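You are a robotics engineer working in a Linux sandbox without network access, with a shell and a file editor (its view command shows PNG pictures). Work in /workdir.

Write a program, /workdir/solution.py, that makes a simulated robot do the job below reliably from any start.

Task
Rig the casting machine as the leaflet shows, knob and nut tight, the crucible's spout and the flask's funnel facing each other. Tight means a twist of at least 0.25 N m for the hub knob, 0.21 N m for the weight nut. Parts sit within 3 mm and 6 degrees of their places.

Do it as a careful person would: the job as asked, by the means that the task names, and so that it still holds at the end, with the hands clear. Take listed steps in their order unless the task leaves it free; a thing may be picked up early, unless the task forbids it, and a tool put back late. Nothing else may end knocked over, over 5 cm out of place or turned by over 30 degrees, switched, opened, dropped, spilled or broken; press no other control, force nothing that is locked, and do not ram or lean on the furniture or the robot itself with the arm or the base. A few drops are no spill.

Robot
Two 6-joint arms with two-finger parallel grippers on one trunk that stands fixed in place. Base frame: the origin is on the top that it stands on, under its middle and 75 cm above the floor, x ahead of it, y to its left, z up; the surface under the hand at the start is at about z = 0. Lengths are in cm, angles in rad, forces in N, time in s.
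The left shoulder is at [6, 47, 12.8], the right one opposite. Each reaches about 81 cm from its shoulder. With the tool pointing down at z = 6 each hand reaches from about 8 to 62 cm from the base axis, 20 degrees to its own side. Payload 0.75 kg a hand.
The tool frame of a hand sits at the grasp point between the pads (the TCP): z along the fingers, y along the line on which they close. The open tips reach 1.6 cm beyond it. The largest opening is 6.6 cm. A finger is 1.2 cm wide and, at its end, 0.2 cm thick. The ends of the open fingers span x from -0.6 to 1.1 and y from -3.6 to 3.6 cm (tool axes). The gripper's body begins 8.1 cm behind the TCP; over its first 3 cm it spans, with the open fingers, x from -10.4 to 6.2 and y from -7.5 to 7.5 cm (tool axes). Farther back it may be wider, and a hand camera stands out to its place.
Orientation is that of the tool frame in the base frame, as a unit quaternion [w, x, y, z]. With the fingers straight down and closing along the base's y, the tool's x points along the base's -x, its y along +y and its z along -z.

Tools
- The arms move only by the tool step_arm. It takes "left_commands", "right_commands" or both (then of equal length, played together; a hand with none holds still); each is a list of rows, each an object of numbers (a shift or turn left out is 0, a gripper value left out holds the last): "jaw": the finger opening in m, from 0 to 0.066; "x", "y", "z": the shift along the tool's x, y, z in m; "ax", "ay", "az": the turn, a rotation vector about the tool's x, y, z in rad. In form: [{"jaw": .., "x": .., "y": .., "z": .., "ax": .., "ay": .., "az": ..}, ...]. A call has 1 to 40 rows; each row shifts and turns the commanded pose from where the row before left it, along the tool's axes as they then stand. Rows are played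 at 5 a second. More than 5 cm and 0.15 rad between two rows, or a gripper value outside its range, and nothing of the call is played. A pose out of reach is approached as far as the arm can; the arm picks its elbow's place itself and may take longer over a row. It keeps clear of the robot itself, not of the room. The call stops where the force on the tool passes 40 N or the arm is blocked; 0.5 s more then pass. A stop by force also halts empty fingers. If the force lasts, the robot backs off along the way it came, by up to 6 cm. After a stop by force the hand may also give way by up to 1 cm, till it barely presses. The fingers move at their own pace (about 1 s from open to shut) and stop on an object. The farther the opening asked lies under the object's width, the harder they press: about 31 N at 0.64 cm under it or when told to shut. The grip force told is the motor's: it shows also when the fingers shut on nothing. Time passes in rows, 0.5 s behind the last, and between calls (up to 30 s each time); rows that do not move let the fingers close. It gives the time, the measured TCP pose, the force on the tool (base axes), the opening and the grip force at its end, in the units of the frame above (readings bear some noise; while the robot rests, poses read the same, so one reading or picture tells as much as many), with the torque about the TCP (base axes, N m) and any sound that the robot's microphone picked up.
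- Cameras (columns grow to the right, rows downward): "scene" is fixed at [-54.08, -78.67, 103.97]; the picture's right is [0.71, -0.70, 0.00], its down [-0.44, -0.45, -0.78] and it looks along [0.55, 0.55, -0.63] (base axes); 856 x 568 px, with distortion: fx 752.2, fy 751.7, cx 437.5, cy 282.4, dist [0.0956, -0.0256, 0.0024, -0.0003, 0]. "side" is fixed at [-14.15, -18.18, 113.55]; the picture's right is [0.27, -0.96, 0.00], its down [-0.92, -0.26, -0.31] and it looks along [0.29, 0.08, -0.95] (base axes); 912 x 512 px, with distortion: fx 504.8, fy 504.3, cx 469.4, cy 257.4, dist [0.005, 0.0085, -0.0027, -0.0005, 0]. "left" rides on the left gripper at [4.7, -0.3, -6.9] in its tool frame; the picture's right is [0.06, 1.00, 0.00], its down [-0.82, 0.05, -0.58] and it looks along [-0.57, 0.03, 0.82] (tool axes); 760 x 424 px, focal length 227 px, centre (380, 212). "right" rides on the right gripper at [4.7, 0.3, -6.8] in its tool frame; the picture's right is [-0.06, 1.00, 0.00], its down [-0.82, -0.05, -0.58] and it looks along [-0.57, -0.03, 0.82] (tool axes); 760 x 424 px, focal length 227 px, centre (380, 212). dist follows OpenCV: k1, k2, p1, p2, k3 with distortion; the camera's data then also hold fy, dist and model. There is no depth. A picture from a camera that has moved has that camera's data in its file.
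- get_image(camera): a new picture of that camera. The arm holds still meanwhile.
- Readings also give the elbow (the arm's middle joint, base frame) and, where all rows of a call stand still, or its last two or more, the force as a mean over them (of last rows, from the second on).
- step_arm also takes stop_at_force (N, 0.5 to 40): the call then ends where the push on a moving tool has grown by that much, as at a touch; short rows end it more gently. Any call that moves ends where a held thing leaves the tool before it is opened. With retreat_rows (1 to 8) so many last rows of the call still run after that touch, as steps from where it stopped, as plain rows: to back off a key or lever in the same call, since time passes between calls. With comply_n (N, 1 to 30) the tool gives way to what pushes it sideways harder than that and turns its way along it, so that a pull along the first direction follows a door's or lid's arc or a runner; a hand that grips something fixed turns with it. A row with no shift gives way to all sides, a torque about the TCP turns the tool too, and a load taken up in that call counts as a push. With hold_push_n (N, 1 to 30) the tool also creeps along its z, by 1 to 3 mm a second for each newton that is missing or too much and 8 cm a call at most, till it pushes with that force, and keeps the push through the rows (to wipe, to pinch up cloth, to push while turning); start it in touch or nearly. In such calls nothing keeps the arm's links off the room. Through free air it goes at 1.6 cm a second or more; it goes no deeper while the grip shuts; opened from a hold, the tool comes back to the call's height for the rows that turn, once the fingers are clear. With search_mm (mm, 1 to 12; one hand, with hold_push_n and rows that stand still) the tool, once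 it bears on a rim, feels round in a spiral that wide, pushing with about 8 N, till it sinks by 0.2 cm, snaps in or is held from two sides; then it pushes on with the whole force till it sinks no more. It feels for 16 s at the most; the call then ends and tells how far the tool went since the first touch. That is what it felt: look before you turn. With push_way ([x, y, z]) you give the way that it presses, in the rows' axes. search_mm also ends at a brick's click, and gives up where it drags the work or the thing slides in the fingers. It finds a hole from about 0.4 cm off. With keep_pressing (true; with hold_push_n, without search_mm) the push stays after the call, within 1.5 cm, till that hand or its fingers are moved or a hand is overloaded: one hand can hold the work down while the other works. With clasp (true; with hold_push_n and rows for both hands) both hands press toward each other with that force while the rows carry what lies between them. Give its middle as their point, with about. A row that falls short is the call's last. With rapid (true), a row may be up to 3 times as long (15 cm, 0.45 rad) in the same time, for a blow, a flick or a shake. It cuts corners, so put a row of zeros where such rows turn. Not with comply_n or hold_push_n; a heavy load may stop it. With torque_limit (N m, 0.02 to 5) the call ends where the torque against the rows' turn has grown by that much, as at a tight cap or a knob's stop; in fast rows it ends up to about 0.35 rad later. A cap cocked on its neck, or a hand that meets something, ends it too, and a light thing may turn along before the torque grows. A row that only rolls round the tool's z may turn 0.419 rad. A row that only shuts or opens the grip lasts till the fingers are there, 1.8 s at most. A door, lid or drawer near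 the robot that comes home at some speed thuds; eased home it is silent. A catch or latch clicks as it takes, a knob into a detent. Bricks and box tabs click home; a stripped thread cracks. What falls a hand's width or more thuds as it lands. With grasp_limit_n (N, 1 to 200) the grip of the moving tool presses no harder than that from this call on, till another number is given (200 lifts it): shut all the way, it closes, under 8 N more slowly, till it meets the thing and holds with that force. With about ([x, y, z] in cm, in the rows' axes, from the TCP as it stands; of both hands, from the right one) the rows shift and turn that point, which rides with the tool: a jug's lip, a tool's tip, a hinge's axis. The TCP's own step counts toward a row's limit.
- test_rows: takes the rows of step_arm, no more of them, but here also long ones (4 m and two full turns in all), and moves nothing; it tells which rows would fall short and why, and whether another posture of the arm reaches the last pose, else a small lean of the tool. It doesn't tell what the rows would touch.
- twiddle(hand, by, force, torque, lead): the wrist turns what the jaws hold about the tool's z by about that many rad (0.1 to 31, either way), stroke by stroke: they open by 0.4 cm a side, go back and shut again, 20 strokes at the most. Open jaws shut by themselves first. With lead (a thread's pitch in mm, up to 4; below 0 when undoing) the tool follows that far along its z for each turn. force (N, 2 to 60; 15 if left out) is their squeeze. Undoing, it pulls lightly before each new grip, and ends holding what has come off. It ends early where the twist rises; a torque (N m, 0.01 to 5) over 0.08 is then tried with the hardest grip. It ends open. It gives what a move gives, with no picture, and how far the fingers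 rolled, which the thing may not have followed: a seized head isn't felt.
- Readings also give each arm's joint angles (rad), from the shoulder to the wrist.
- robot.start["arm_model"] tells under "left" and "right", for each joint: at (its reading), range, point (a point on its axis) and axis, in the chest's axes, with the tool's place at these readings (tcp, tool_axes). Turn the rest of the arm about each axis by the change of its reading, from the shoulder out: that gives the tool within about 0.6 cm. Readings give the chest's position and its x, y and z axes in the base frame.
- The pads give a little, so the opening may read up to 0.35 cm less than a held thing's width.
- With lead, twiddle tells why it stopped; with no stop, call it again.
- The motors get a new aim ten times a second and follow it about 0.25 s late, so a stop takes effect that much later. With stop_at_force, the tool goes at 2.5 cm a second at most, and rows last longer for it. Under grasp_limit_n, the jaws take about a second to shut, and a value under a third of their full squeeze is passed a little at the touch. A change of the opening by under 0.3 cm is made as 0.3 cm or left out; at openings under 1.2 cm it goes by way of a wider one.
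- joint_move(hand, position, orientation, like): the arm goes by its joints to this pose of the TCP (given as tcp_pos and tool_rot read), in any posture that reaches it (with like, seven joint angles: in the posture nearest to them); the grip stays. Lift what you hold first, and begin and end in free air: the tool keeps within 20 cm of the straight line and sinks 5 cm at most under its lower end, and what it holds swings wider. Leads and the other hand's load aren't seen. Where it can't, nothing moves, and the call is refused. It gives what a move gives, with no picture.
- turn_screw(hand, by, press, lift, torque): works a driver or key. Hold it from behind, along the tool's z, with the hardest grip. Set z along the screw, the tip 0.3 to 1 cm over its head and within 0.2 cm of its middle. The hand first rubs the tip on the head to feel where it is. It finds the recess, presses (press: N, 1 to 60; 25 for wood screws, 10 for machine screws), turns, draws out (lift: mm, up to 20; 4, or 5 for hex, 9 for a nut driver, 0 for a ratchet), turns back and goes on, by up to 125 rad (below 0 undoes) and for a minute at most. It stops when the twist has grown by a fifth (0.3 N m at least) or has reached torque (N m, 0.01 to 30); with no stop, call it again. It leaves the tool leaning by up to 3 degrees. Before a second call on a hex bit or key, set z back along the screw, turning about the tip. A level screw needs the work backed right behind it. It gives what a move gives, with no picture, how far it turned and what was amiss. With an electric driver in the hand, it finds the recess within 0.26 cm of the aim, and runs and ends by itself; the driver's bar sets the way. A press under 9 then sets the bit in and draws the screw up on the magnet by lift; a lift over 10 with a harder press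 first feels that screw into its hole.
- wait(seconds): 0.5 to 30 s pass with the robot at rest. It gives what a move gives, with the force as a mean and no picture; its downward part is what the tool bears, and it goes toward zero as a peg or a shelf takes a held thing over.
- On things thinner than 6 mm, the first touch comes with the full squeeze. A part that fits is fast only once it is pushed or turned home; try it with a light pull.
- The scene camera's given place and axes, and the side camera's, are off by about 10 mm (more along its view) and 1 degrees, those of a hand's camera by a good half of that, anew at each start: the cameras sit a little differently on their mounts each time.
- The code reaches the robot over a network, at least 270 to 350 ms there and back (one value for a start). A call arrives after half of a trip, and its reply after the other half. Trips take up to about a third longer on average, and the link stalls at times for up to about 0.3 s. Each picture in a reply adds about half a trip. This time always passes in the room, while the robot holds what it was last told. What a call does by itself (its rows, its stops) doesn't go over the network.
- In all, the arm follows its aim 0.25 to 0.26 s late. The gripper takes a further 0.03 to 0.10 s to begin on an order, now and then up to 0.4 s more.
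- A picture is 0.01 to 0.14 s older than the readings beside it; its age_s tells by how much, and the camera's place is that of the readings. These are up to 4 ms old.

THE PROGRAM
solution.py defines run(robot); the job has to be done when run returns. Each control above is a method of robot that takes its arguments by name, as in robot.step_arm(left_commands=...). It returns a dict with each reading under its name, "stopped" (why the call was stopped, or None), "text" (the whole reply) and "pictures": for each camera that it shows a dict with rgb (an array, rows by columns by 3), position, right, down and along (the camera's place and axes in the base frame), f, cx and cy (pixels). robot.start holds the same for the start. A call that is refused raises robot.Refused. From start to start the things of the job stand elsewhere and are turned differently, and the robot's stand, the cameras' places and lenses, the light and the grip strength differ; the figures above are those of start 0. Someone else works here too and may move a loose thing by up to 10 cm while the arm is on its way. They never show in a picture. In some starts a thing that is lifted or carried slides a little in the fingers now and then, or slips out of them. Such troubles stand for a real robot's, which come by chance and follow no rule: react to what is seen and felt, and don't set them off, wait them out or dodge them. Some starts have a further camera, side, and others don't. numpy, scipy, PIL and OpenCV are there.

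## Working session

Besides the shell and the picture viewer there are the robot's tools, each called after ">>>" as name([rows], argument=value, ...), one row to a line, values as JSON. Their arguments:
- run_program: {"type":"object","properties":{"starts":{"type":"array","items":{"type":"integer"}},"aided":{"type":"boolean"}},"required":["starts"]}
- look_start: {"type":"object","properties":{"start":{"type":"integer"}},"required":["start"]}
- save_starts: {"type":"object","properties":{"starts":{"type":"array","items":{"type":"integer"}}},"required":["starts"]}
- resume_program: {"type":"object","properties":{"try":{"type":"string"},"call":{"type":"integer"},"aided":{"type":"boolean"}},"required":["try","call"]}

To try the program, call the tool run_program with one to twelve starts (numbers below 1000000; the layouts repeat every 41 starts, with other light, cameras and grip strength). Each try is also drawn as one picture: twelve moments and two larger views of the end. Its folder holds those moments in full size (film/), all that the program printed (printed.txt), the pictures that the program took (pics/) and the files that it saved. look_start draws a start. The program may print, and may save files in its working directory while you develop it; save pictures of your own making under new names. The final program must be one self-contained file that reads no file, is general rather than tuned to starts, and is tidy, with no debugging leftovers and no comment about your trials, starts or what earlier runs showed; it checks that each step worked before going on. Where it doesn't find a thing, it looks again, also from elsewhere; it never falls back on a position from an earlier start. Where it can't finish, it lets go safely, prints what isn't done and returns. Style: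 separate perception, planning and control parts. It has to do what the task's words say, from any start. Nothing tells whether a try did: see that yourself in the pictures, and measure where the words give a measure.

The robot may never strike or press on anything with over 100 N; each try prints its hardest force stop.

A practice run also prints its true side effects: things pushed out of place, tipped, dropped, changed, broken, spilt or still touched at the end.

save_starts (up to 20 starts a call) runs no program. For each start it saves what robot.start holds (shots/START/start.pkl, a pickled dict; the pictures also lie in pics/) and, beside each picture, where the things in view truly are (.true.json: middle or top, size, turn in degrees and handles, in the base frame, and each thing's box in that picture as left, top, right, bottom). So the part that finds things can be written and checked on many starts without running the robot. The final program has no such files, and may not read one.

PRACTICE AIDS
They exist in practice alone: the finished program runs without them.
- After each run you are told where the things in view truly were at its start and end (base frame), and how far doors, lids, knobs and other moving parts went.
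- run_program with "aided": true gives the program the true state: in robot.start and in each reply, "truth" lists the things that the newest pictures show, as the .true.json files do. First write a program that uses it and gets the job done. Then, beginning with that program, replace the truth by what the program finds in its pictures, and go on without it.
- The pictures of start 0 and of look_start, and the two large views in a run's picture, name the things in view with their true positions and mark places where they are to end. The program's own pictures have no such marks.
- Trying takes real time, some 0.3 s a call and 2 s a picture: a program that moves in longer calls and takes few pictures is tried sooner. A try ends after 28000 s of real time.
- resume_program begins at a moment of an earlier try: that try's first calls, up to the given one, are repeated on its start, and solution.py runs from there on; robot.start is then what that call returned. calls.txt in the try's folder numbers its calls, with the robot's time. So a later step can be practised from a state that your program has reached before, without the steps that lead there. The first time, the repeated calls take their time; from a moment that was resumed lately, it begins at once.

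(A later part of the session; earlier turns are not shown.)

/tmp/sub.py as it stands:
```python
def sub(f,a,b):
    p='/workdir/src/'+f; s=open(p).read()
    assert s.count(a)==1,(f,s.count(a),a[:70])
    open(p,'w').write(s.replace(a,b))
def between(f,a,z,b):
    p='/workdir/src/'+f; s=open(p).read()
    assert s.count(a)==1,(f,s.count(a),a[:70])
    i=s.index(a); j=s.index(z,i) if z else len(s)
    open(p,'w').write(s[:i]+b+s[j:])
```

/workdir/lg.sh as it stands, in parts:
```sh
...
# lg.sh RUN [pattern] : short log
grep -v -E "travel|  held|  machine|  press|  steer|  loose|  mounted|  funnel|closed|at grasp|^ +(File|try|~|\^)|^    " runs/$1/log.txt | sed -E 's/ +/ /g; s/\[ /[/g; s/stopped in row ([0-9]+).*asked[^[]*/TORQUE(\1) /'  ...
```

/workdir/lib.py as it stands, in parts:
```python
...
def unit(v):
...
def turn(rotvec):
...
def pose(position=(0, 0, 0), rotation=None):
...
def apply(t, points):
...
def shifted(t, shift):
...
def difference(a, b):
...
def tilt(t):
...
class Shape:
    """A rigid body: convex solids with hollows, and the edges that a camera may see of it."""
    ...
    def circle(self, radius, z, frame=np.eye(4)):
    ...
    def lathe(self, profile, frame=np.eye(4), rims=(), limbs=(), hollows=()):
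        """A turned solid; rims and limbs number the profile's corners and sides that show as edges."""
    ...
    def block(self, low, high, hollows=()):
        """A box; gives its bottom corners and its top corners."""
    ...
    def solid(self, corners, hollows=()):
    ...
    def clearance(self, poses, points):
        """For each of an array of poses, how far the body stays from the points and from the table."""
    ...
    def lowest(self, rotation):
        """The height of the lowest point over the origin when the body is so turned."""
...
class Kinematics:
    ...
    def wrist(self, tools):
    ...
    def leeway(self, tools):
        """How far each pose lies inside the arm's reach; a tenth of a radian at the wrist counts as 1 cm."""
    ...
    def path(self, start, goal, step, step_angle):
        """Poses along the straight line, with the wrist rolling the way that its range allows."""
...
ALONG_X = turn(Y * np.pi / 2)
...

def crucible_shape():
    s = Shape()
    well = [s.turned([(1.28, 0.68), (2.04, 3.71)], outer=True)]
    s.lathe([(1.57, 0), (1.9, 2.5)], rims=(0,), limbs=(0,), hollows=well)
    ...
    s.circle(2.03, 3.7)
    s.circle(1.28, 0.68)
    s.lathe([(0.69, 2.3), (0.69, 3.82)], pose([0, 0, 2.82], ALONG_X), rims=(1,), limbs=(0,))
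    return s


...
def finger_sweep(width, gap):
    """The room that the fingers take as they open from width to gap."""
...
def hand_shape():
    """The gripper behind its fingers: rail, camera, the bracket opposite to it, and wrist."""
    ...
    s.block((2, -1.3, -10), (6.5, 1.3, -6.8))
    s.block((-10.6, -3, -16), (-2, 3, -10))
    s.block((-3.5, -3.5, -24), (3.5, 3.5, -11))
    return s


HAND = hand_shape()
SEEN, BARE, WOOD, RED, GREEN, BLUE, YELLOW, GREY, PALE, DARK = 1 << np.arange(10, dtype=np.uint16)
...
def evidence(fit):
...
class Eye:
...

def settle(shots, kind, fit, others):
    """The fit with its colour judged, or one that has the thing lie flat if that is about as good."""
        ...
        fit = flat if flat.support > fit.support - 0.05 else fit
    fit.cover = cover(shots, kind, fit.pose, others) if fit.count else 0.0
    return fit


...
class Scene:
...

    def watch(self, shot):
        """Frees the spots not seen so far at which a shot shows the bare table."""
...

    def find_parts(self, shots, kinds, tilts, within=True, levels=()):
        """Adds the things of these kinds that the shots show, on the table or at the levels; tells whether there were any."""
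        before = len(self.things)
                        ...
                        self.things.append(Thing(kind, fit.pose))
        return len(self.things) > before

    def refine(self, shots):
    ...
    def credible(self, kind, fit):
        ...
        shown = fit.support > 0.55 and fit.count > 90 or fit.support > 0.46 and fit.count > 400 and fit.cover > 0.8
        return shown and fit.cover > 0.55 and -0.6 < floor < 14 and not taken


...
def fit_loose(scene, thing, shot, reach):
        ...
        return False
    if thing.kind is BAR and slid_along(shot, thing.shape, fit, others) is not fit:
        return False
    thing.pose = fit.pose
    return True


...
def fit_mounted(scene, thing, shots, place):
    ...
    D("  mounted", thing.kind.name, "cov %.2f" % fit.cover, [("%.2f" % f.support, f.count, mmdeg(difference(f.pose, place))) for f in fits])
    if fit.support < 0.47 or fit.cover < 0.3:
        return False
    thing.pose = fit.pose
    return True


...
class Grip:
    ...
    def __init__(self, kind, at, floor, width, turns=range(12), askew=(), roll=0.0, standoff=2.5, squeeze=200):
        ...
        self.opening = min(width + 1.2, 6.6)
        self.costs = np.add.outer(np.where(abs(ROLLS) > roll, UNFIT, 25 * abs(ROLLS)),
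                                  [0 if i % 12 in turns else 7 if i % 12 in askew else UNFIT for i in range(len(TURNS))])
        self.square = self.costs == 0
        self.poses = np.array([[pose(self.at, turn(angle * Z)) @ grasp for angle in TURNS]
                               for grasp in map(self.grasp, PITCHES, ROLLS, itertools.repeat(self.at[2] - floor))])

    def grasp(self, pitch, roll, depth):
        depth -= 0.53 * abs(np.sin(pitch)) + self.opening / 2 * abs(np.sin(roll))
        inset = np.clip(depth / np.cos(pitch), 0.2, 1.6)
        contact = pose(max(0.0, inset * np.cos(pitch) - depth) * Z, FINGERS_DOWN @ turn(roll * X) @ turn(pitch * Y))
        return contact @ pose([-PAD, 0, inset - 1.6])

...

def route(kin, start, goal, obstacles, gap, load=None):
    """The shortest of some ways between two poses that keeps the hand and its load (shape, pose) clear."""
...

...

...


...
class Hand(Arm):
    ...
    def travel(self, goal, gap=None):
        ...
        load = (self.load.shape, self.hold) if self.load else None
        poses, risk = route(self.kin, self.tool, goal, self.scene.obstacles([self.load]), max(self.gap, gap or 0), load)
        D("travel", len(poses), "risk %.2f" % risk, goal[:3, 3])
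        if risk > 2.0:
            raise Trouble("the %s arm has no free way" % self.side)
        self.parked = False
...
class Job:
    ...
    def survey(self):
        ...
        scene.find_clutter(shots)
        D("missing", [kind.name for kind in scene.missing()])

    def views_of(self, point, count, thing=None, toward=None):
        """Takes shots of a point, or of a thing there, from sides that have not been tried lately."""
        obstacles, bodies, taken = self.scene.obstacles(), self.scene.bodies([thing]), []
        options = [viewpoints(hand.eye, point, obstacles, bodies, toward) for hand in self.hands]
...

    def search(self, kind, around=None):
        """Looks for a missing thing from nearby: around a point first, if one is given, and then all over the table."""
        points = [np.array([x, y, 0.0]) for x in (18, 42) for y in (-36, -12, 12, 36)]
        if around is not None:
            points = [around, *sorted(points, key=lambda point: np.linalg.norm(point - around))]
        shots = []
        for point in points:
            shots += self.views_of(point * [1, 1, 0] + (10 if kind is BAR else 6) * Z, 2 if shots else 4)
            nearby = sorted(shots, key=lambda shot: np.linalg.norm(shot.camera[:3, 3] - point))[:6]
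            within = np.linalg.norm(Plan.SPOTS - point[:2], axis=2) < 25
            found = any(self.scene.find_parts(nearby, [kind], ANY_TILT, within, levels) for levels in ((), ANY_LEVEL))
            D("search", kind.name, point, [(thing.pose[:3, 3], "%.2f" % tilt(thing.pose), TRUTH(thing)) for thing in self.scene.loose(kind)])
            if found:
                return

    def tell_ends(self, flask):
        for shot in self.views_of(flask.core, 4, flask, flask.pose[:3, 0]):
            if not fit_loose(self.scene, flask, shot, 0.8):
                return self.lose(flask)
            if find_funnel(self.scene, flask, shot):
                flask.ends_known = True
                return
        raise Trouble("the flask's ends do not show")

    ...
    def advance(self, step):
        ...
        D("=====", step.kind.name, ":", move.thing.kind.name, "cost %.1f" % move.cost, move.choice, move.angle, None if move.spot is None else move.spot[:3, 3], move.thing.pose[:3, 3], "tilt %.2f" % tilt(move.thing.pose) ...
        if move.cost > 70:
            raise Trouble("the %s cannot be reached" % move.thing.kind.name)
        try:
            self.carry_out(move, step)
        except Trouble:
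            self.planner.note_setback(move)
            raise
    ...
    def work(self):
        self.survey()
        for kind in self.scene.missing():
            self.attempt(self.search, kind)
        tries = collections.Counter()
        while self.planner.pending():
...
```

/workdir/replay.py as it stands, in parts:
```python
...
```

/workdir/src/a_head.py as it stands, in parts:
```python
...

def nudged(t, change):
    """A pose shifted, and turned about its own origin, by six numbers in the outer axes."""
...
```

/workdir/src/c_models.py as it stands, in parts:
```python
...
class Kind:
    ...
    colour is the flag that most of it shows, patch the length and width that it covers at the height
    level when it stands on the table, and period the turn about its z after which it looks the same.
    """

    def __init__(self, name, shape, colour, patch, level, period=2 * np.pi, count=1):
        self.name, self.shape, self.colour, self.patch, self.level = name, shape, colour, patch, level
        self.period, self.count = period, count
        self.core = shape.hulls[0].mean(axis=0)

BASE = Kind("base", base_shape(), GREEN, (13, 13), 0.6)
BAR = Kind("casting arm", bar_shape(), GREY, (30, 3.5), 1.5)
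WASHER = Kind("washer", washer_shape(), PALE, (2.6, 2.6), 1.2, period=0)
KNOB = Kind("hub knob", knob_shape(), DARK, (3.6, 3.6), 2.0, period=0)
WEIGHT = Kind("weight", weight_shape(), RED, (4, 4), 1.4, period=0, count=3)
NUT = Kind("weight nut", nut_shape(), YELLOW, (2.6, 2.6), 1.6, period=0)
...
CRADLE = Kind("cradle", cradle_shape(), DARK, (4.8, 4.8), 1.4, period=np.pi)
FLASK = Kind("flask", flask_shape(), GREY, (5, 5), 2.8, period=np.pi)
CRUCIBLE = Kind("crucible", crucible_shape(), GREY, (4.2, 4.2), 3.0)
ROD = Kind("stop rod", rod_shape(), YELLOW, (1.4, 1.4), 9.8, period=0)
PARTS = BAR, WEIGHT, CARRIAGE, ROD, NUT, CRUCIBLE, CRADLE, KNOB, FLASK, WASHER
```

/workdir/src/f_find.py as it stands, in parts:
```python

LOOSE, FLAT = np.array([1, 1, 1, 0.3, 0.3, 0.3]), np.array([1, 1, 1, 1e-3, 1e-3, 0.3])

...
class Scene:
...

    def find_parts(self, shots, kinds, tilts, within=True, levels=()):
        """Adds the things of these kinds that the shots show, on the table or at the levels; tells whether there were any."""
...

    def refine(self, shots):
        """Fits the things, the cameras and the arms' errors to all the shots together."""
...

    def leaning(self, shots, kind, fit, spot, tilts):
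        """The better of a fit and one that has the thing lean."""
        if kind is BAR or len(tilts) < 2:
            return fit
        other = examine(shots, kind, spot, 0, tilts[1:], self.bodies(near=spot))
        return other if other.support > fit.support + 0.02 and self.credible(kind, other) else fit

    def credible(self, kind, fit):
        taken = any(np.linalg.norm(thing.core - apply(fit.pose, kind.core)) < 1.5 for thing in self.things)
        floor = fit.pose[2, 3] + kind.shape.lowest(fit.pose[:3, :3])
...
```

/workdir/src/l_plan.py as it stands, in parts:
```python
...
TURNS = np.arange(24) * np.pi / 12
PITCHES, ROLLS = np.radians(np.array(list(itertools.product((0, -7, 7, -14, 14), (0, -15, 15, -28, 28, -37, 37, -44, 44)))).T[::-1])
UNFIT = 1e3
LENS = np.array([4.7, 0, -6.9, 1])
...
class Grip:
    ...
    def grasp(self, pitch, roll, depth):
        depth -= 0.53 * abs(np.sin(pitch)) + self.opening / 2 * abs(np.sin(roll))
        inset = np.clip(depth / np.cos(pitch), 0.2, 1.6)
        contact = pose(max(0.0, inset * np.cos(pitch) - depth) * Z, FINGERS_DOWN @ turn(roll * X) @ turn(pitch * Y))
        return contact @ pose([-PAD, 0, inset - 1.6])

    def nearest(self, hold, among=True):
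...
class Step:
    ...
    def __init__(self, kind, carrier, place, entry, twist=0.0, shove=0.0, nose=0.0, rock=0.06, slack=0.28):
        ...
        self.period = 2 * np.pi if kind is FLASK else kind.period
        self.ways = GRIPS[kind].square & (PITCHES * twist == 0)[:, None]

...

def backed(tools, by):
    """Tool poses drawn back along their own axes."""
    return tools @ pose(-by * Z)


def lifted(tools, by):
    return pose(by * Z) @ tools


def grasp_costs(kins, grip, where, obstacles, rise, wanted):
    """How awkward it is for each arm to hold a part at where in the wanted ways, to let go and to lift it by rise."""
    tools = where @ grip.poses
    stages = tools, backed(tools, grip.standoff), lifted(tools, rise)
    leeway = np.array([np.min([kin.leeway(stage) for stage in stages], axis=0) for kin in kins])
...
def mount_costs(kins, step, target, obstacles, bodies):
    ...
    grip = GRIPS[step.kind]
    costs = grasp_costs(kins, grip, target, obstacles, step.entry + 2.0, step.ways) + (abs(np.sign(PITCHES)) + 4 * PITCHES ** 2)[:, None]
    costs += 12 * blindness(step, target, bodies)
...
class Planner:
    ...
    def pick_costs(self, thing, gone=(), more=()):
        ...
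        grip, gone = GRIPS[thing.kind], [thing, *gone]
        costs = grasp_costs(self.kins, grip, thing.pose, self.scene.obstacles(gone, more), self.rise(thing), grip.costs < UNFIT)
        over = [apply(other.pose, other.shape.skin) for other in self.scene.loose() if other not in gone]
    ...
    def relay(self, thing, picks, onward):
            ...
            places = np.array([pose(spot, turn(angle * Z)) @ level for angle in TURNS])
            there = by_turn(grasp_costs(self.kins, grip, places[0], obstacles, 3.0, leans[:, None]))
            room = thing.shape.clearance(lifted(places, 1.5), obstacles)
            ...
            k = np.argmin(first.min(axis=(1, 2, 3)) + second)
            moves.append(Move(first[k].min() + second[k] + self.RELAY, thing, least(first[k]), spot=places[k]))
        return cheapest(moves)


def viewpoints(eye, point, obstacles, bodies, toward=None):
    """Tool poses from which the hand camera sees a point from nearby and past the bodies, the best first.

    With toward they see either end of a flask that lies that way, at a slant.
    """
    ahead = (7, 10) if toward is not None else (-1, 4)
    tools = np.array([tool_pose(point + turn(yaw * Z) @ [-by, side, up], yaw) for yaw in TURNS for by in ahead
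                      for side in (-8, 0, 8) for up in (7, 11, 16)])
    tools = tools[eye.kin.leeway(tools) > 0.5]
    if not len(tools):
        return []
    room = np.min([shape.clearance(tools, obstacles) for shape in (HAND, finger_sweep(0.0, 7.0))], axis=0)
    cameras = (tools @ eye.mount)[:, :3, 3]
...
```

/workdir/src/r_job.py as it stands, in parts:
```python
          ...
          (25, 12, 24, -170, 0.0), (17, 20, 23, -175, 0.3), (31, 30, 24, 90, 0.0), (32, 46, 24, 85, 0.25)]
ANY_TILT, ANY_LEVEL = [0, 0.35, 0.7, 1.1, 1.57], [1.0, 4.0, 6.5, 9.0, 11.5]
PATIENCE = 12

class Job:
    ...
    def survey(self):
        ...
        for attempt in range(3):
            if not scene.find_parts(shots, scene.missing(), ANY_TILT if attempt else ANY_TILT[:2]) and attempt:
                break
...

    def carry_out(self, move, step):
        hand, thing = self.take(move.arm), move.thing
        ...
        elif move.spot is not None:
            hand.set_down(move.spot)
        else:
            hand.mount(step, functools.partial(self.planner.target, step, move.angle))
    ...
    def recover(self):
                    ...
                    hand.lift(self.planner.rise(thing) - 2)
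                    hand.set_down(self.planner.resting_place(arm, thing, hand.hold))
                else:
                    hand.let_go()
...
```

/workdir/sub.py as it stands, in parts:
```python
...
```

View /tmp/m.png

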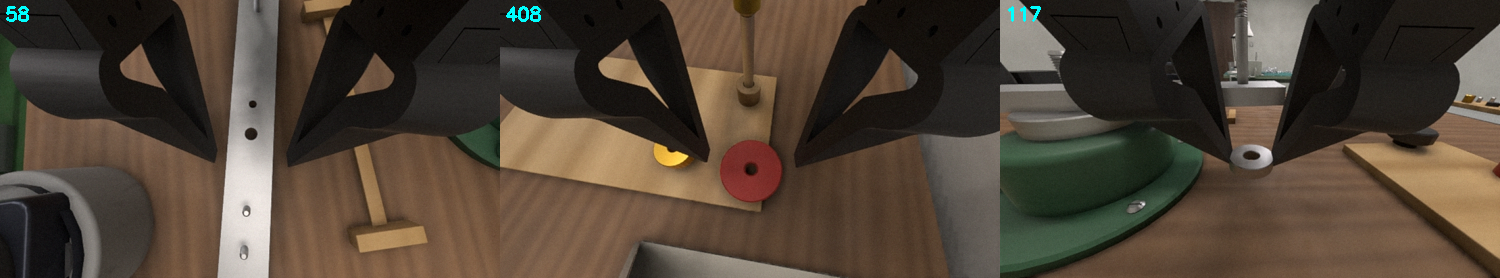

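```bash
cd /workdir && cat > /tmp/e.py <<'E'
from sub import *
# --- spout
sub('c_models.py','''def crucible_shape():
    s = Shape()
''','''def spout_shape():
    s = Shape()
    s.lathe([(0.69, 2.3), (0.69, 3.82)], pose([0, 0, 2.82], ALONG_X), rims=(1,), limbs=(0,))
    return s


def crucible_shape():
    s = Shape()
''')
sub('c_models.py','HAND = hand_shape()','HAND, SPOUT = hand_shape(), spout_shape()')
sub('c_models.py','''    s.circle(1.28, 0.68)
    s.lathe([(0.69, 2.3), (0.69, 3.82)], pose([0, 0, 2.82], ALONG_X), rims=(1,), limbs=(0,))
    return s
''','''    s.circle(1.28, 0.68)
    return with_spout(s)
''')
sub('c_models.py','''def spout_shape():
    s = Shape()
''','''def with_spout(s):
''')
sub('c_models.py','spout_shape()','with_spout(Shape())')
sub('c_models.py','''    s.block((-10.6, -3, -16), (-2, 3, -10))
''','''    s.solid(np.array([(x, y, z) for x, z in ((-2, -7.9), (-10.6, -9.8), (-10.6, -16), (-2, -16)) for y in (-3, 3)]))
''')
sub('f_find.py','''def settle(shots, kind, fit, others):''','''def find_spout(shots, where, others):
    """A crucible's pose, turned about its axis to where its spout shows best."""
    guesses = [where @ pose(rotation=turn(angle * Z)) for angle in np.arange(24) * np.pi / 12]
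    fits = [fit_edges(shots, SPOUT, guess, [1e-3] * 5 + [0.1], [*others, (CRUCIBLE.shape, guess)], (4, 2)) for guess in guesses]
    D("  spout", [round(evidence(f)) for f in fits])
    return max(fits, key=lambda fit: evidence(fit) + 3 * (fit is fits[0])).pose


def settle(shots, kind, fit, others):''')
sub('f_find.py','''    fit.cover = cover(shots, kind, fit.pose, others) if fit.count else 0.0
''','''    if kind is CRUCIBLE and fit.support > 0.5:
        fit.pose = find_spout(shots[:3], fit.pose, others)
    fit.cover = cover(shots, kind, fit.pose, others) if fit.count else 0.0
''')
sub('g_track.py','''    if thing.kind is BAR and slid_along(shot, thing.shape, fit, others) is not fit:
        return False
''','''    if thing.kind is BAR and slid_along(shot, thing.shape, fit, others) is not fit:
        return False
    if thing.kind is CRUCIBLE and np.linalg.norm(difference(find_spout([shot], fit.pose, others), fit.pose)) > 0.25:
        return False
''')
sub('g_track.py','''    if fit.support < 0.47 or fit.cover < 0.3:
        return False
    thing.pose = fit.pose
''','''    if fit.support < 0.47 or fit.cover < 0.3:
        return False
    thing.pose = find_spout(shots, fit.pose, others) if thing.kind is CRUCIBLE else fit.pose
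''')
# --- search
sub('f_find.py','''on the table or at the levels; tells whether there were any."""''','''on the table or at the levels, and gives them."""''')
sub('f_find.py','''        return len(self.things) > before
''','''        return self.things[before:]
''')
sub('f_find.py','''    def watch(self, shot):''','''    def leads(self):
        """The places of small things that are not known as parts."""
        _, _, stats, middles = cv2.connectedComponentsWithStats(((self.heights > 0) & self.top).astype(np.uint8))
        areas = stats[:, cv2.CC_STAT_AREA] * Plan.PITCH ** 2
        points = np.pad(Plan.LOW + Plan.PITCH * middles[(areas > 3) & (areas < 50), ::-1], ((0, 0), (0, 1)))
        return [point for point in points if 0 < point[0] < 68 and abs(point[1]) < 58]

    def watch(self, shot):''')
sub('f_find.py','''        return shown and fit.cover > 0.55 and -0.6 < floor < 14 and not taken
''','''        return (shown and fit.cover > 0.55 and -0.6 < floor < 14 and not taken
                and (floor < 2.5 or self.obstacles().query(apply(fit.pose, kind.shape.skin))[0].min() < 1.0))
''')
between('r_job.py','    def search(','    def tell_ends(','''    def search(self, kind, around=None):
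        """Looks for a missing thing from nearby: around a point first, if one is given, and then all over the table."""
        grid = [np.array([x, y, 0.0]) for x in (16, 35, 54) for y in (-36, -12, 12, 36)]
        points = self.scene.leads() + grid if around is None else [around, *sorted(grid, key=lambda point: np.linalg.norm(point - around))]
        shots = []
        for point in points:
            shots += self.views_of(point * [1, 1, 0] + (10 if kind is BAR else 6) * Z, 2 if shots and point is not around else 4)
            shots = sorted(shots, key=lambda shot: np.linalg.norm(shot.camera[:3, 3] - point))[:12]
            within = np.linalg.norm(Plan.SPOTS - point[:2], axis=2) < 25
            for levels in ((), ANY_LEVEL):
                found = [self.verify(thing) for thing in self.scene.find_parts(shots[:6], [kind], ANY_TILT, within, levels)]
                D("search", kind.name, point, found, [(thing.pose[:3, 3], "%.2f" % tilt(thing.pose), TRUTH(thing)) for thing in self.scene.loose(kind)])
                if any(found):
                    return

    def verify(self, thing):
        """Whether a thing shows from close by where it is believed to be; it is forgotten if not."""
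        shown = any(fit_loose(self.scene, thing, shot, 0.8) for shot in self.views_of(thing.core, 2, thing))
        if not shown:
            self.scene.things.remove(thing)
        return shown

''')
sub('r_job.py','''        D("missing", [kind.name for kind in scene.missing()])
''','''        D("missing", [kind.name for kind in scene.missing()])
        for kind in scene.missing():
            self.attempt(self.search, kind)
            scene.find_clutter(shots)
''')
sub('r_job.py','''        for kind in self.scene.missing():
            self.attempt(self.search, kind)
        tries''','''        tries''')
sub('r_job.py','''        if move.cost > 70:
            raise''','''        if move.cost > 70 and self.verify(move.thing):
            raise''')
sub('r_job.py','''        try:
            self.carry_out(move, step)
''','''        if move.cost > 70:
            return
        try:
            self.carry_out(move, step)
''')
sub('r_job.py','''        if move.cost > 70 and self.verify(move.thing):
            raise Trouble("the %s cannot be reached" % move.thing.kind.name)
        if move.cost > 70:
            return
''','''        if move.cost > 70:
            if self.verify(move.thing):
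                raise Trouble("the %s cannot be reached" % move.thing.kind.name)
            return
''')
# --- self clearance
sub('l_plan.py','''        self.costs = np.add.outer(np.where(abs(ROLLS) > roll, UNFIT, 25 * abs(ROLLS)),
                                  [0 if i % 12 in turns else 7 if i % 12 in askew else UNFIT for i in range(len(TURNS))])
        self.square = self.costs == 0
        self.poses = np.array([[pose(self.at, turn(angle * Z)) @ grasp for angle in TURNS]
                               for grasp in map(self.grasp, PITCHES, ROLLS, itertools.repeat(self.at[2] - floor))])
''','''        self.poses = np.array([[pose(self.at, turn(angle * Z)) @ grasp for angle in TURNS]
                               for grasp in map(self.grasp, PITCHES, ROLLS, itertools.repeat(self.at[2] - floor))])
        self.costs = np.add.outer(np.where(abs(ROLLS) > roll, UNFIT, 25 * abs(ROLLS)),
                                  [0 if i % 12 in turns else 7 if i % 12 in askew else UNFIT for i in range(len(TURNS))])
        usable = self.costs < UNFIT
        self.costs[usable] += UNFIT * (HAND.clearance(self.poses[usable], cKDTree(kind.shape.skin)) < 0.6)
        self.square = self.costs == 0
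''')
between('l_plan.py','def route(',None,'''def detours(kin, start, goal):
    """Lists of poses to pass on the way from start to goal, with the height that they keep; the shortest first."""
    yield [], 0
    for back, height, radius in itertools.product((0, 5, 10), (12, 16, 20, 24, 28), (None, 40, 30)):
        first = pulled_in(kin, backed(start, back), start)
        stops = [pulled_in(kin, lifted(end, max(height - end[2, 3], 0)), end) for end in (first, goal)]
        if radius:
            middle = kin.path(*stops, 3.0, 0.1)
            middle = middle[len(middle) // 2]
            out = (kin.wrist(middle) - kin.shoulder) * [1, 1, 0]
            stops.insert(1, shifted(middle, radius * unit(out) - out))
        yield [first, *stops], height


def route(kin, start, goal, obstacles, gap, load=None):
    """The best of some ways between two poses that keep the hand and its load (shape, pose) clear; None if all would touch."""
    bodies = [(HAND, np.eye(4)), (finger_sweep(0.0, float(np.ceil(gap))), np.eye(4))] + ([load] if load else [])

    def room(poses):
        return np.min([shape.clearance(poses @ local, obstacles) for shape, local in bodies], axis=0)

    wanted = min(2.5, *(room(np.array([start, goal])) - 0.05))
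    best, best_cost = None, np.inf
    for stops, height in detours(kin, start, goal):
        toll = 0.02 * height * bool(load)
        if toll > best_cost - 0.1:
            continue
        legs = zip([start] + stops, stops + [goal])
        poses = np.array([t for a, b in legs if np.abs(a - b).max() > 1e-3 for t in kin.path(a, b, 2.5, 0.105)] or [goal])
        strain = shortfall(kin.leeway(poses), min(0, kin.leeway(start))).max()
        if strain < 0.4:
            ends = np.min([np.linalg.norm(poses[:, :3, 3] - end[:3, 3], axis=1) for end in (start, goal)], axis=0)
            gaps = room(poses)
            cost = shortfall(gaps, np.minimum(wanted + 0.25 * ends, 2.5)).max() + 5 * strain + toll
            if cost < best_cost - 0.1 and gaps.min() > min(wanted - 0.3, 0.3):
                best, best_cost = poses, cost
    D("route %.2f" % best_cost, None if best is None else len(best), goal[:3, 3])
    return best
''')
sub('q_hand.py','''        poses, risk = route(self.kin, self.tool, goal, self.scene.obstacles([self.load]), max(self.gap, gap or 0), load)
        D("travel", len(poses), "risk %.2f" % risk, goal[:3, 3])
        if risk > 2.0:
''','''        poses = route(self.kin, self.tool, goal, self.scene.obstacles([self.load]), max(self.gap, gap or 0), load)
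        if poses is None:
''')
E
./py /tmp/e.py; sed -i 's/"travel|/"travel|route|  spout|  wobble|/' lg.sh; python3 build.py x_dev.py; time ./py -c "
from lib import *
for k,g in GRIPS.items(): print(k.name,(g.costs<UNFIT).sum(), g.square.sum())
print(np.where(GRIPS[BAR].square))"; cat offscene.py offdet.py | head -60
```

```text
casting arm 33 11
washer 216 216
hub knob 216 216
weight 216 216
weight nut 216 216
carriage 108 36
cradle 270 18
flask 80 16
crucible 378 90
stop rod 216 216
(array([0, 0, 1, 1, 2, 2, 3, 3, 5, 5, 7]), array([ 0, 12,  0, 12,  0, 12,  0, 12,  0, 12,  0]))
# builds scenes from survey logs and caches them
from off import *
import sys,os
def scene_of(s,fresh=False):
    f='runs/010_start%d/scene.pkl'%s; d=load('010_start%d'%s); eyes,shots=shots_of(d)
    S=Scene(list(eyes.values()))
    if fresh or not os.path.exists(f):
        for E in eyes.values(): E.find_table_tint([v for v in shots if v.eye is E])
        S.find_base(shots); S.find_top(shots)
        for k in range(3):
            if not S.find_parts(shots,S.missing(),[0,0.35,0.7,1.1,1.57] if k else [0,0.35]) and k: break
            S.refine(shots)
        S.heights=clutter(shots,S.things,S.top)
        pickle.dump(([(t.kind.name,t.pose) for t in S.things],S.top,S.heights,[E.errors for E in S.eyes]),open(f,'wb'))
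    th,S.top,S.heights,errs=pickle.load(open(f,'rb')); K={k.name:k for k in PARTS+(BASE,)}
    S.things=[Thing(K[n],T) for n,T in th]; S.base=S.things[0]
    for E,e in zip(S.eyes,errs): E.nudge(e-E.errors)
    return S
if __name__=='__main__':
    for s in map(int,sys.argv[1:]): scene_of(s,True)
from off import *
import sys,resource
for s in map(int,sys.argv[1:]) if len(sys.argv)>1 else RUNS:
    t0=time.time(); d=load('010_start%d'%s); eyes,shots=shots_of(d); T=all_truth(d)
    for E in eyes.values(): E.find_table_tint([v for v in shots if v.eye is E])
    S=Scene(list(eyes.values())); sh=S.find_base(shots); S.find_top(shots)
    print(s,'base',S.base.pose[:2,3],'%.0f'%np.degrees(heading(S.base.pose[:3,0])),[shots.index(v) for v in sh],'%.1fs'%(time.time()-t0))
    for k in range(3):
        new=S.find_parts(shots,S.missing(),[0,0.35,0.7,1.1,1.57] if k else [0,0.35])
        if not new and k: break
        S.refine(shots)
        S.missing() and print('   missing',[k.name for k in S.missing()],'%.1fs'%(time.time()-t0))
    out=[]
    for th in S.things[1:]:
        t,e=truth_of(T,th.kind,th.pose); F=fit_edges(best_views(shots,th.middle,5),th.shape,th.pose,[.1]*3+[.1]*3,S.bodies([th]),reaches=(2,))
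        dy=wrap((heading(th.pose[:3,0])-np.radians(t['yaw']))*2*np.pi/th.kind.period)*th.kind.period/2/np.pi if th.kind.period and t else 0
        bad=e>0.9 or abs(dy)>0.05 or (th.kind is not FLASK and abs(np.degrees(tilt(th.pose))-t['tilt'])>4)
        out.append('%s%s %.2f'%('!!' if bad else '',th.kind.name.split()[-1][:5],F.support)+(' e%.1f dy%.0f tilt%.0f/%s'%(e,np.degrees(dy),np.degrees(tilt(th.pose)),t and t['tilt']) if bad else ''))
    print('   ',', '.join(out),'%.0fs'%(time.time()-t0))
    t1=time.time(); H=clutter(shots,S.things,S.top); print('  clutter %.1fs'%(time.time()-t1))
    im=cv2.applyColorMap((np.sqrt(H/27)*255).astype(np.uint8),cv2.COLORMAP_TURBO); im[H==0]=40
    for th in S.things:
        ij=((apply(th.pose,th.shape.skin)[:,:2]-Plan.LOW)/Plan.PITCH).round().astype(int).clip(0,np.array(H.shape)-1); im[ij[:,0],ij[:,1]]=im[ij[:,0],ij[:,1]]//2+127
    cv2.imwrite('/tmp/h%d.png'%s,cv2.resize(im[::-1,::-1],None,fx=2,fy=2,interpolation=0))
print(resource.getrusage(0).ru_maxrss/1e3)
real	0m0.760s
user	0m0.864s
sys	0m0.080s
```

```bash
cd /workdir && (./py offplan.py 0 2 3 5 6 10 11 15 16 22 29 > /tmp/o1.txt 2>&1 &) ; cat > /tmp/a.py <<'E'
import sys; runs=sys.argv[1:]; sys.argv=['x']
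from replay import *
import numpy as np,time
for run in runs:
    t0=time.time()
    G['D']=lambda *a: print(*a) if 'spout' in a[0] else None
    fr=play(run,36)
    job=[f.f_locals['job'] for f in fr if 'job' in f.f_locals][0]; S=job.scene
    c=S.all_of(G['CRUCIBLE'])[0]
    print(run,np.degrees(G['heading'](c.pose[:3,0])).round(),[t['yaw'] for t in G['PROXY'].start['truth'] if t['name']=='crucible'],[k.name for k in S.missing()],S.leads(),'%.0fs'%(time.time()-t0))
E
./py /tmp/a.py 030_start9 030_start7 030_start1 2>&1 | cut -c1-330; cat /tmp/o1.txt
```

```text
  spout [-3, 0, 0, 0, -3, -4, -7, -7, -7, -5, -4, -6, 18, -6, 0, -15, -10, -7, -6, -8, -8, -4, -4, -7]
  spout [19, 0, -1, -7, -9, -13, -11, -10, -8, -10, -7, -11, -9, -5, -12, -4, -3, -2, -3, -4, -6, -4, -2, -1]
030_start9 -52.0 [-52.0] [] [array([41.22, 56.4 ,  0.  ]), array([ 35.16, -28.18,   0.  ])] 20s
  spout [15, -4, -3, -6, -2, -3, -3, -4, -7, -6, -6, -6, -6, -8, -12, -14, -17, -18, -17, -17, -17, -12, -7, -4]
  spout [28, -3, -4, -5, -1, -2, 0, -7, -8, -6, -6, -6, -6, -8, -13, -14, -17, -18, -18, -17, -16, -13, -8, -4]
030_start7 -156.0 [-157.0] ['washer'] [array([16.93, -1.5 ,  0.  ]), array([45., 57.,  0.]), array([ 34.68, -27.68,   0.  ]), array([62.24, 24.11,  0.  ])] 19s
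  spout [10, -4, -2, -2, 0, -3, -3, -3, -4, -3, -3, -4, -7, -6, -7, -15, -19, -16, -16, -13, -15, -15, -5, -7]
  spout [17, -4, -2, -3, 0, 0, -3, -3, -4, -3, -4, -4, -6, -6, -7, -15, -19, -17, -21, -14, -15, -15, -5, -6]
030_start1 -51.0 [-52.0] [] [array([42.84, 56.5 ,  0.  ]), array([ 34.49, -28.29,   0.  ])] 21s
0 arm 1 wash 2 knob 2 weig 0 weig 1 weig 3(28,0) nut 3 carr 4 crad>14(44,14) crad 0 flas 1 cruc 2(-15,0) rod 1 5s
2 crad>4 arm>10(15,-7) arm 1 wash 1 knob 1 weig 1 weig 2(15,0) weig 2(15,0) nut 2 carr 3(15,0) crad 0 flas 0 cruc 2(-15,0) rod 1 10s
3 arm 1 wash 5(15,0) knob>5 knob 0 weig 0 weig 3 weig 4(-28,0) nut 1 carr 4(15,0) crad 0 flas 2(15,0) cruc 1 rod 3(-28,0) 6s
5 wash>6 arm 1 wash 1 knob 2 weig 0 weig 1 weig 1 nut 1 carr 2(15,0) crad 7(15,0) flas 0 cruc 2(15,0) rod 2(15,0) 8s
6 wash>6(15,0) arm 1 wash 1 knob>6(37,0) knob 0 weig 1 weig 2 weig 4(-28,0) nut 999 carr 3(15,0) crad 1 flas 0 cruc 2(-15,0) rod 2 9s
10 arm 1 wash 1 knob 0 weig 0 weig 1 weig 2(15,0) nut 1 carr 2 crad 0 flas>8(15,7) flas 0 cruc 2(-15,0) rod 1 6s
11 cruc>4 arm 2(15,0) wash 3(15,0) knob 1 weig 0 weig 2 weig 4(-28,0) nut 1 carr 2(15,0) crad 0 flas 2 cruc 0 rod 2(15,0) 8s
```

```bash
cd /workdir && cat /tmp/o1.txt | tail -4; cat > /tmp/e.py <<'E'
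from sub import *
sub('l_plan.py','''PITCHES, ROLLS = np.radians(np.array(list(itertools.product((0, -7, 7, -14, 14), (0, -15, 15, -28, 28, -37, 37, -44, 44)))).T[::-1])
''','''PITCHES, ROLLS = np.radians([(pitch, roll) for roll in (0, -7, 7, -14, 14) for pitch in (0, -15, 15, -28, 28, -37, 37, -44, 44)]
                            + [(way * pitch, 0) for pitch in (60, 75, 90, 112, 134) for way in (-1, 1)]).T
FLATTEST = np.radians(44)
STEEP = abs(PITCHES) > FLATTEST + 0.1
''')
sub('l_plan.py','''        inset = np.clip(depth / np.cos(pitch), 0.2, 1.6)
        contact = pose(max(0.0, inset * np.cos(pitch) - depth) * Z, FINGERS_DOWN @ turn(roll * X) @ turn(pitch * Y))
        return contact @ pose([-PAD, 0, inset - 1.6])
''','''        inset = np.clip(depth / np.cos(pitch), 0.2, 1.6)
        inset, rise = (inset, max(0.0, inset * np.cos(pitch) - depth)) if abs(pitch) < FLATTEST + 0.1 else (0.4, 0.0)
        return pose(rise * Z, FINGERS_DOWN @ turn(roll * X) @ turn(pitch * Y)) @ pose([-PAD, 0, inset - 1.6])
''')
sub('l_plan.py','''        self.costs[usable] += UNFIT * (HAND.clearance(self.poses[usable], cKDTree(kind.shape.skin)) < 0.6)
''','''        self.costs[usable] += UNFIT * (HAND.clearance(lifted(self.poses[usable], 50), cKDTree(kind.shape.skin + 50 * Z)) < 0.6)
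''')
sub('l_plan.py','''def backed(tools, by):
    """Tool poses drawn back along their own axes."""
    return tools @ pose(-by * Z)


def lifted(tools, by):
    return pose(by * Z) @ tools


''','')
sub('a_head.py','''def nudged(t, change):''','''def lifted(poses, by):
    return pose(by * Z) @ poses


def backed(tools, by):
    """Tool poses drawn back along their own axes."""
    return tools @ pose(-by * Z)


def nudged(t, change):''')
sub('l_plan.py','''GRIPS[kind].square & (PITCHES * twist == 0)[:, None]''','''GRIPS[kind].square & (PITCHES == 0 if twist else ~STEEP)[:, None]''')
sub('l_plan.py','''def grasp_costs(kins, grip, where, obstacles, rise, wanted):
    """How awkward it is for each arm to hold a part at where in the wanted ways, to let go and to lift it by rise."""
    tools = where @ grip.poses
''','''def grasp_costs(kins, grip, tools, obstacles, rise, wanted=True):
    """How awkward it is for each arm to hold a part at the wanted tool poses, to let go and to lift it by rise."""
''')
sub('l_plan.py','grasp_costs(kins, grip, target, obstacles','grasp_costs(kins, grip, target @ grip.poses, obstacles')
sub('l_plan.py','grasp_costs(self.kins, grip, thing.pose, self','grasp_costs(self.kins, grip, thing.pose @ grip.poses, self')
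sub('l_plan.py','grasp_costs(self.kins, grip, places[0], obstacles','grasp_costs(self.kins, grip, places[0] @ grip.poses, obstacles')
sub('l_plan.py','''            moves.append(Move(first[k].min() + second[k] + self.RELAY, thing, least(first[k]), spot=places[k]))
        return cheapest(moves)
''','''            moves.append(Move(first[k].min() + second[k] + self.RELAY, thing, least(first[k]), spot=places[k]))
        return cheapest(moves + list(self.rightings(thing, picks, obstacles)))

    def rightings(self, thing, picks, obstacles):
        """Carries that stand a toppled thing on a free spot: near enough upright to fall so, or else on its side."""
        grip = GRIPS[thing.kind]
        for lean in np.flatnonzero(STEEP & (picks.min(axis=(0, 2)) < UNFIT)):
            (arm, way), pitch = least(picks[:, lean]), PITCHES[lean]
            left = abs(pitch) - FLATTEST if abs(pitch) < 1.4 else np.pi / 2
            rotation = turn(np.sign(pitch) * -left * Y) @ turn(-TURNS[way] * Z)
            level = pose(-rotation @ grip.at * [1, 1, 0] - thing.shape.lowest(rotation) * Z, rotation)
            spot = next(self.spots(thing, obstacles, [arm]))
            places = np.array([pose(spot, turn(angle * Z)) @ level for angle in TURNS])
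            there = grasp_costs(self.kins, grip, places @ grip.poses[lean, way], obstacles, 3.0)[arm]
            yield Move(picks[arm, lean, way] + there.min() + self.RELAY * (2 + 2 * left), thing, (arm, lean, way), spot=places[there.argmin()])
''')
sub('r_job.py','''            hand.set_down(move.spot)
''','''            self.set_down(hand, move.spot)
''')
sub('r_job.py','''                    hand.set_down(self.planner.resting_place(arm, thing, hand.hold))
''','''                    self.set_down(hand, self.planner.resting_place(arm, thing, hand.hold))
''')
sub('r_job.py','''    def carry_out(self''','''    def set_down(self, hand, spot):
        """Has a hand stand its load on the table; one that is left leaning is sought where it comes to rest."""
        thing = hand.load
        hand.set_down(spot)
        if tilt(spot) > 0.1:
            self.lose(thing)

    def carry_out(self''')
sub('r_job.py','''ANY_TILT, ANY_LEVEL = [0, 0.35, 0.7, 1.1, 1.57], [1.0, 4.0, 6.5, 9.0, 11.5]
''','''ANY_LEVEL = [1.0, 4.0, 6.5, 9.0, 11.5]
''')
sub('r_job.py','scene.find_parts(shots, scene.missing(), ANY_TILT if attempt else ANY_TILT[:2])','scene.find_parts(shots, scene.missing(), SLIGHT, TOPPLED if attempt else [])')
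sub('r_job.py','find_parts(shots[:6], [kind], ANY_TILT, within, levels)','find_parts(shots[:6], [kind], SLIGHT + [np.pi], TOPPLED + [2.0, 2.5], within, levels)')
between('f_find.py','    def find_parts(','    def refine(','''    def find_parts(self, shots, kinds, likely, unlikely, within=True, levels=()):
        """Adds the things of these kinds that the shots show, on the table or at the levels, and gives them.

        Each is tried upright and at the likely tilts; at the unlikely ones only where that fails.
        """
        before = len(self.things)
        for kind in kinds:
            doubtful, wanted = [], kind.count - len(self.all_of(kind))
            for spot, yaw in Plan(shots, self.things).patches(kind, [kind.level, *levels], wanted + 5, self.top & within):
                fit = examine(shots, kind, spot, yaw, [0, *SLIGHT] if kind is BAR else [0], self.bodies(near=spot))
                if fit.support > 0.62 and self.credible(kind, fit):
                    fit = self.leaning(shots, kind, fit, spot, [lean for lean in likely if lean > 3 or not kind.period])
                    self.things.append(Thing(kind, fit.pose))
                elif fit.cover > 0.5 or levels or max(likely) > 3:
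                    doubtful.append((fit, spot, 0 if levels else -fit.support * fit.cover))
                if len(self.all_of(kind)) == kind.count:
                    break
            for fit, spot, _ in sorted(doubtful, key=lambda doubt: doubt[2])[:wanted + 1]:
                if len(self.all_of(kind)) < kind.count:
                    fit = self.leaning(shots, kind, fit, spot, likely + unlikely)
                    if self.credible(kind, fit):
                        self.things.append(Thing(kind, fit.pose))
        return self.things[before:]

''')
between('f_find.py','    def leaning(','    def credible(','''    def leaning(self, shots, kind, fit, spot, tilts):
        """The better of a fit and one that has the thing lean by one of the tilts."""
        tilts = [lean for lean in tilts if lean < kind.steepest]
        if not tilts:
            return fit
        other = examine(shots, kind, spot, 0, tilts, self.bodies(near=spot))
        return other if other.support > fit.support + 0.02 + 0.04 * (tilt(other.pose) > 2) and self.credible(kind, other) else fit

''')
sub('f_find.py','''LOOSE, FLAT =''','''SLIGHT, TOPPLED = [0.35], [0.7, 1.1, 1.57]
LOOSE, FLAT =''')
sub('c_models.py','''    level when it stands on the table, and period the turn about its z after which it looks the same.
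    """

    def __init__(self, name, shape, colour, patch, level, period=2 * np.pi, count=1):
        self.name, self.shape, self.colour, self.patch, self.level = name, shape, colour, patch, level
        self.period, self.count = period, count
''','''    level when it stands on the table, period the turn about its z after which it looks the same, and
    steepest the tilt up to which it is sought.
    """

    def __init__(self, name, shape, colour, patch, level, period=2 * np.pi, steepest=4.0, count=1):
        self.name, self.shape, self.colour, self.patch, self.level = name, shape, colour, patch, level
        self.period, self.steepest, self.count = period, steepest, count
''')
sub('c_models.py','(30, 3.5), 1.5)','(30, 3.5), 1.5, steepest=0)')
sub('c_models.py','(2.6, 2.6), 1.2, period=0)','(2.6, 2.6), 1.2, period=0, steepest=1.6)')
sub('c_models.py','period=0, count=3','period=0, steepest=1.6, count=3')
sub('c_models.py','(5, 5), 2.8, period=np.pi)','(5, 5), 2.8, period=np.pi, steepest=1.6)')
sub('c_models.py','9.8, period=0)','9.8, period=0, steepest=1.6)')
sub('f_find.py','abs(point[1]) < 58]','abs(point[1]) < 55]')
E
./py /tmp/e.py; python3 build.py x_dev.py; sed -i 's/S.find_parts(shots,S.missing(),\[0,0.35,0.7,1.1,1.57\] if k else \[0,0.35\])/S.find_parts(shots,S.missing(),SLIGHT,TOPPLED if k else [])/' offscene.py offdet.py; (./py offplan.py 0 6 15 2 > /tmp/o1.txt 2>&1 &) ; ./py offdet.py 0 6 15 16 2>&1 | cut -c1-250; cat /tmp/o1.txt
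```

```text
15 weig>6(15,0) crad>4 nut>47(44,0) arm 4(-15,0) wash 3(15,0) knob>5 knob 1 weig 1 weig 2(15,0) weig 2(15,0) nut 2 carr 3 crad 0 flas 0 cruc 0 rod 3(-28,0) 10s
16 flas>4(-15,0) arm>12(-28,-7) arm 1 wash 3(15,0) knob 0 weig 0 weig 1 weig 4(28,0) nut>7(28,0) nut 1 carr 2(15,0) crad 2(15,0) flas 0 cruc 2(-15,0) rod 1 10s
22 crad>4 arm 3(15,0) wash 8(-44,0) knob 0 weig 0 weig 1 weig 4(-15,0) nut 1 carr 3 crad 0 flas>10(0,7) flas 0 cruc 0 rod 1 7s
29 flas>4(-15,0) arm 1 wash 6(37,0) knob 0 weig 1 weig 4(15,0) weig 8 nut 1 carr 1 crad>9(-28,-7) crad 0 flas 0 cruc>4 cruc 0 rod 1 6s
0 base [37.09  6.63] -90 [0, 1, 2, 3, 8, 10, 11] 5.4s
   missing ['hub knob'] 13.4s
    arm 0.91, weigh 0.82, weigh 0.82, weigh 0.83, carri 0.78, rod 0.69, nut 0.73, cruci 0.74, cradl 0.79, flask 0.65, washe 0.83, knob 0.65 16s
  clutter 2.8s
6 base [37.69  6.13] -90 [0, 1, 2, 3, 8, 10, 11, 12] 5.1s
   missing ['weight nut'] 14.9s
    arm 0.84, weigh 0.78, weigh 0.82, weigh 0.83, carri 0.82, rod 0.69, cruci 0.65, cradl 0.81, knob 0.67, flask 0.67, washe 0.86 16s
  clutter 2.9s
15 base [38.37 -3.47] -90 [0, 1, 2, 3, 8, 9, 10, 11] 5.1s
   missing ['weight nut'] 12.1s
    arm 0.85, weigh 0.85, weigh 0.83, weigh 0.79, carri 0.79, rod 0.62, cruci 0.75, cradl 0.76, knob 0.72, flask 0.67, washe 0.93, nut 0.73 14s
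  clutter 2.8s
16 base [37.43  6.39] -90 [0, 2, 3, 8, 10, 11, 12] 5.4s
    arm 0.85, weigh 0.80, weigh 0.82, weigh 0.78, carri 0.79, rod 0.69, nut 0.73, cruci 0.76, cradl 0.82, knob 0.76, flask 0.65, washe 0.93 14s
  clutter 3.0s
330.776
0 arm 1 wash 2 knob 2 weig 0 weig 1 weig 3(28,0) nut 3 carr 4 crad>14(44,14) crad 0 flas 1 cruc 2(-15,0) rod 1 5s
6 wash>6(15,0) arm 1 wash 1 knob>6(37,0) knob 0 weig 1 weig 2 weig 4(-28,0) nut>16(75,0) nut>6(28,0) nut 1 carr 3(15,0) crad 1 flas 0 cruc 2(-15,0) rod 2 9s
15 weig>6(15,0) crad>4 nut>14(75,0) arm 4(-15,0) wash 3(15,0) knob>5 knob 1 weig 1 weig 2(15,0) weig 2(15,0) nut>6(28,0) nut 1 carr 3 crad 0 flas 0 cruc 0 rod 3(-28,0) 10s
2 crad>4 arm>10(15,-7) arm 1 wash 1 knob 1 weig 1 weig 2(15,0) weig 2(15,0) nut 2 carr 3(15,0) crad 0 flas 0 cruc 2(-15,0) rod 1 10s
```

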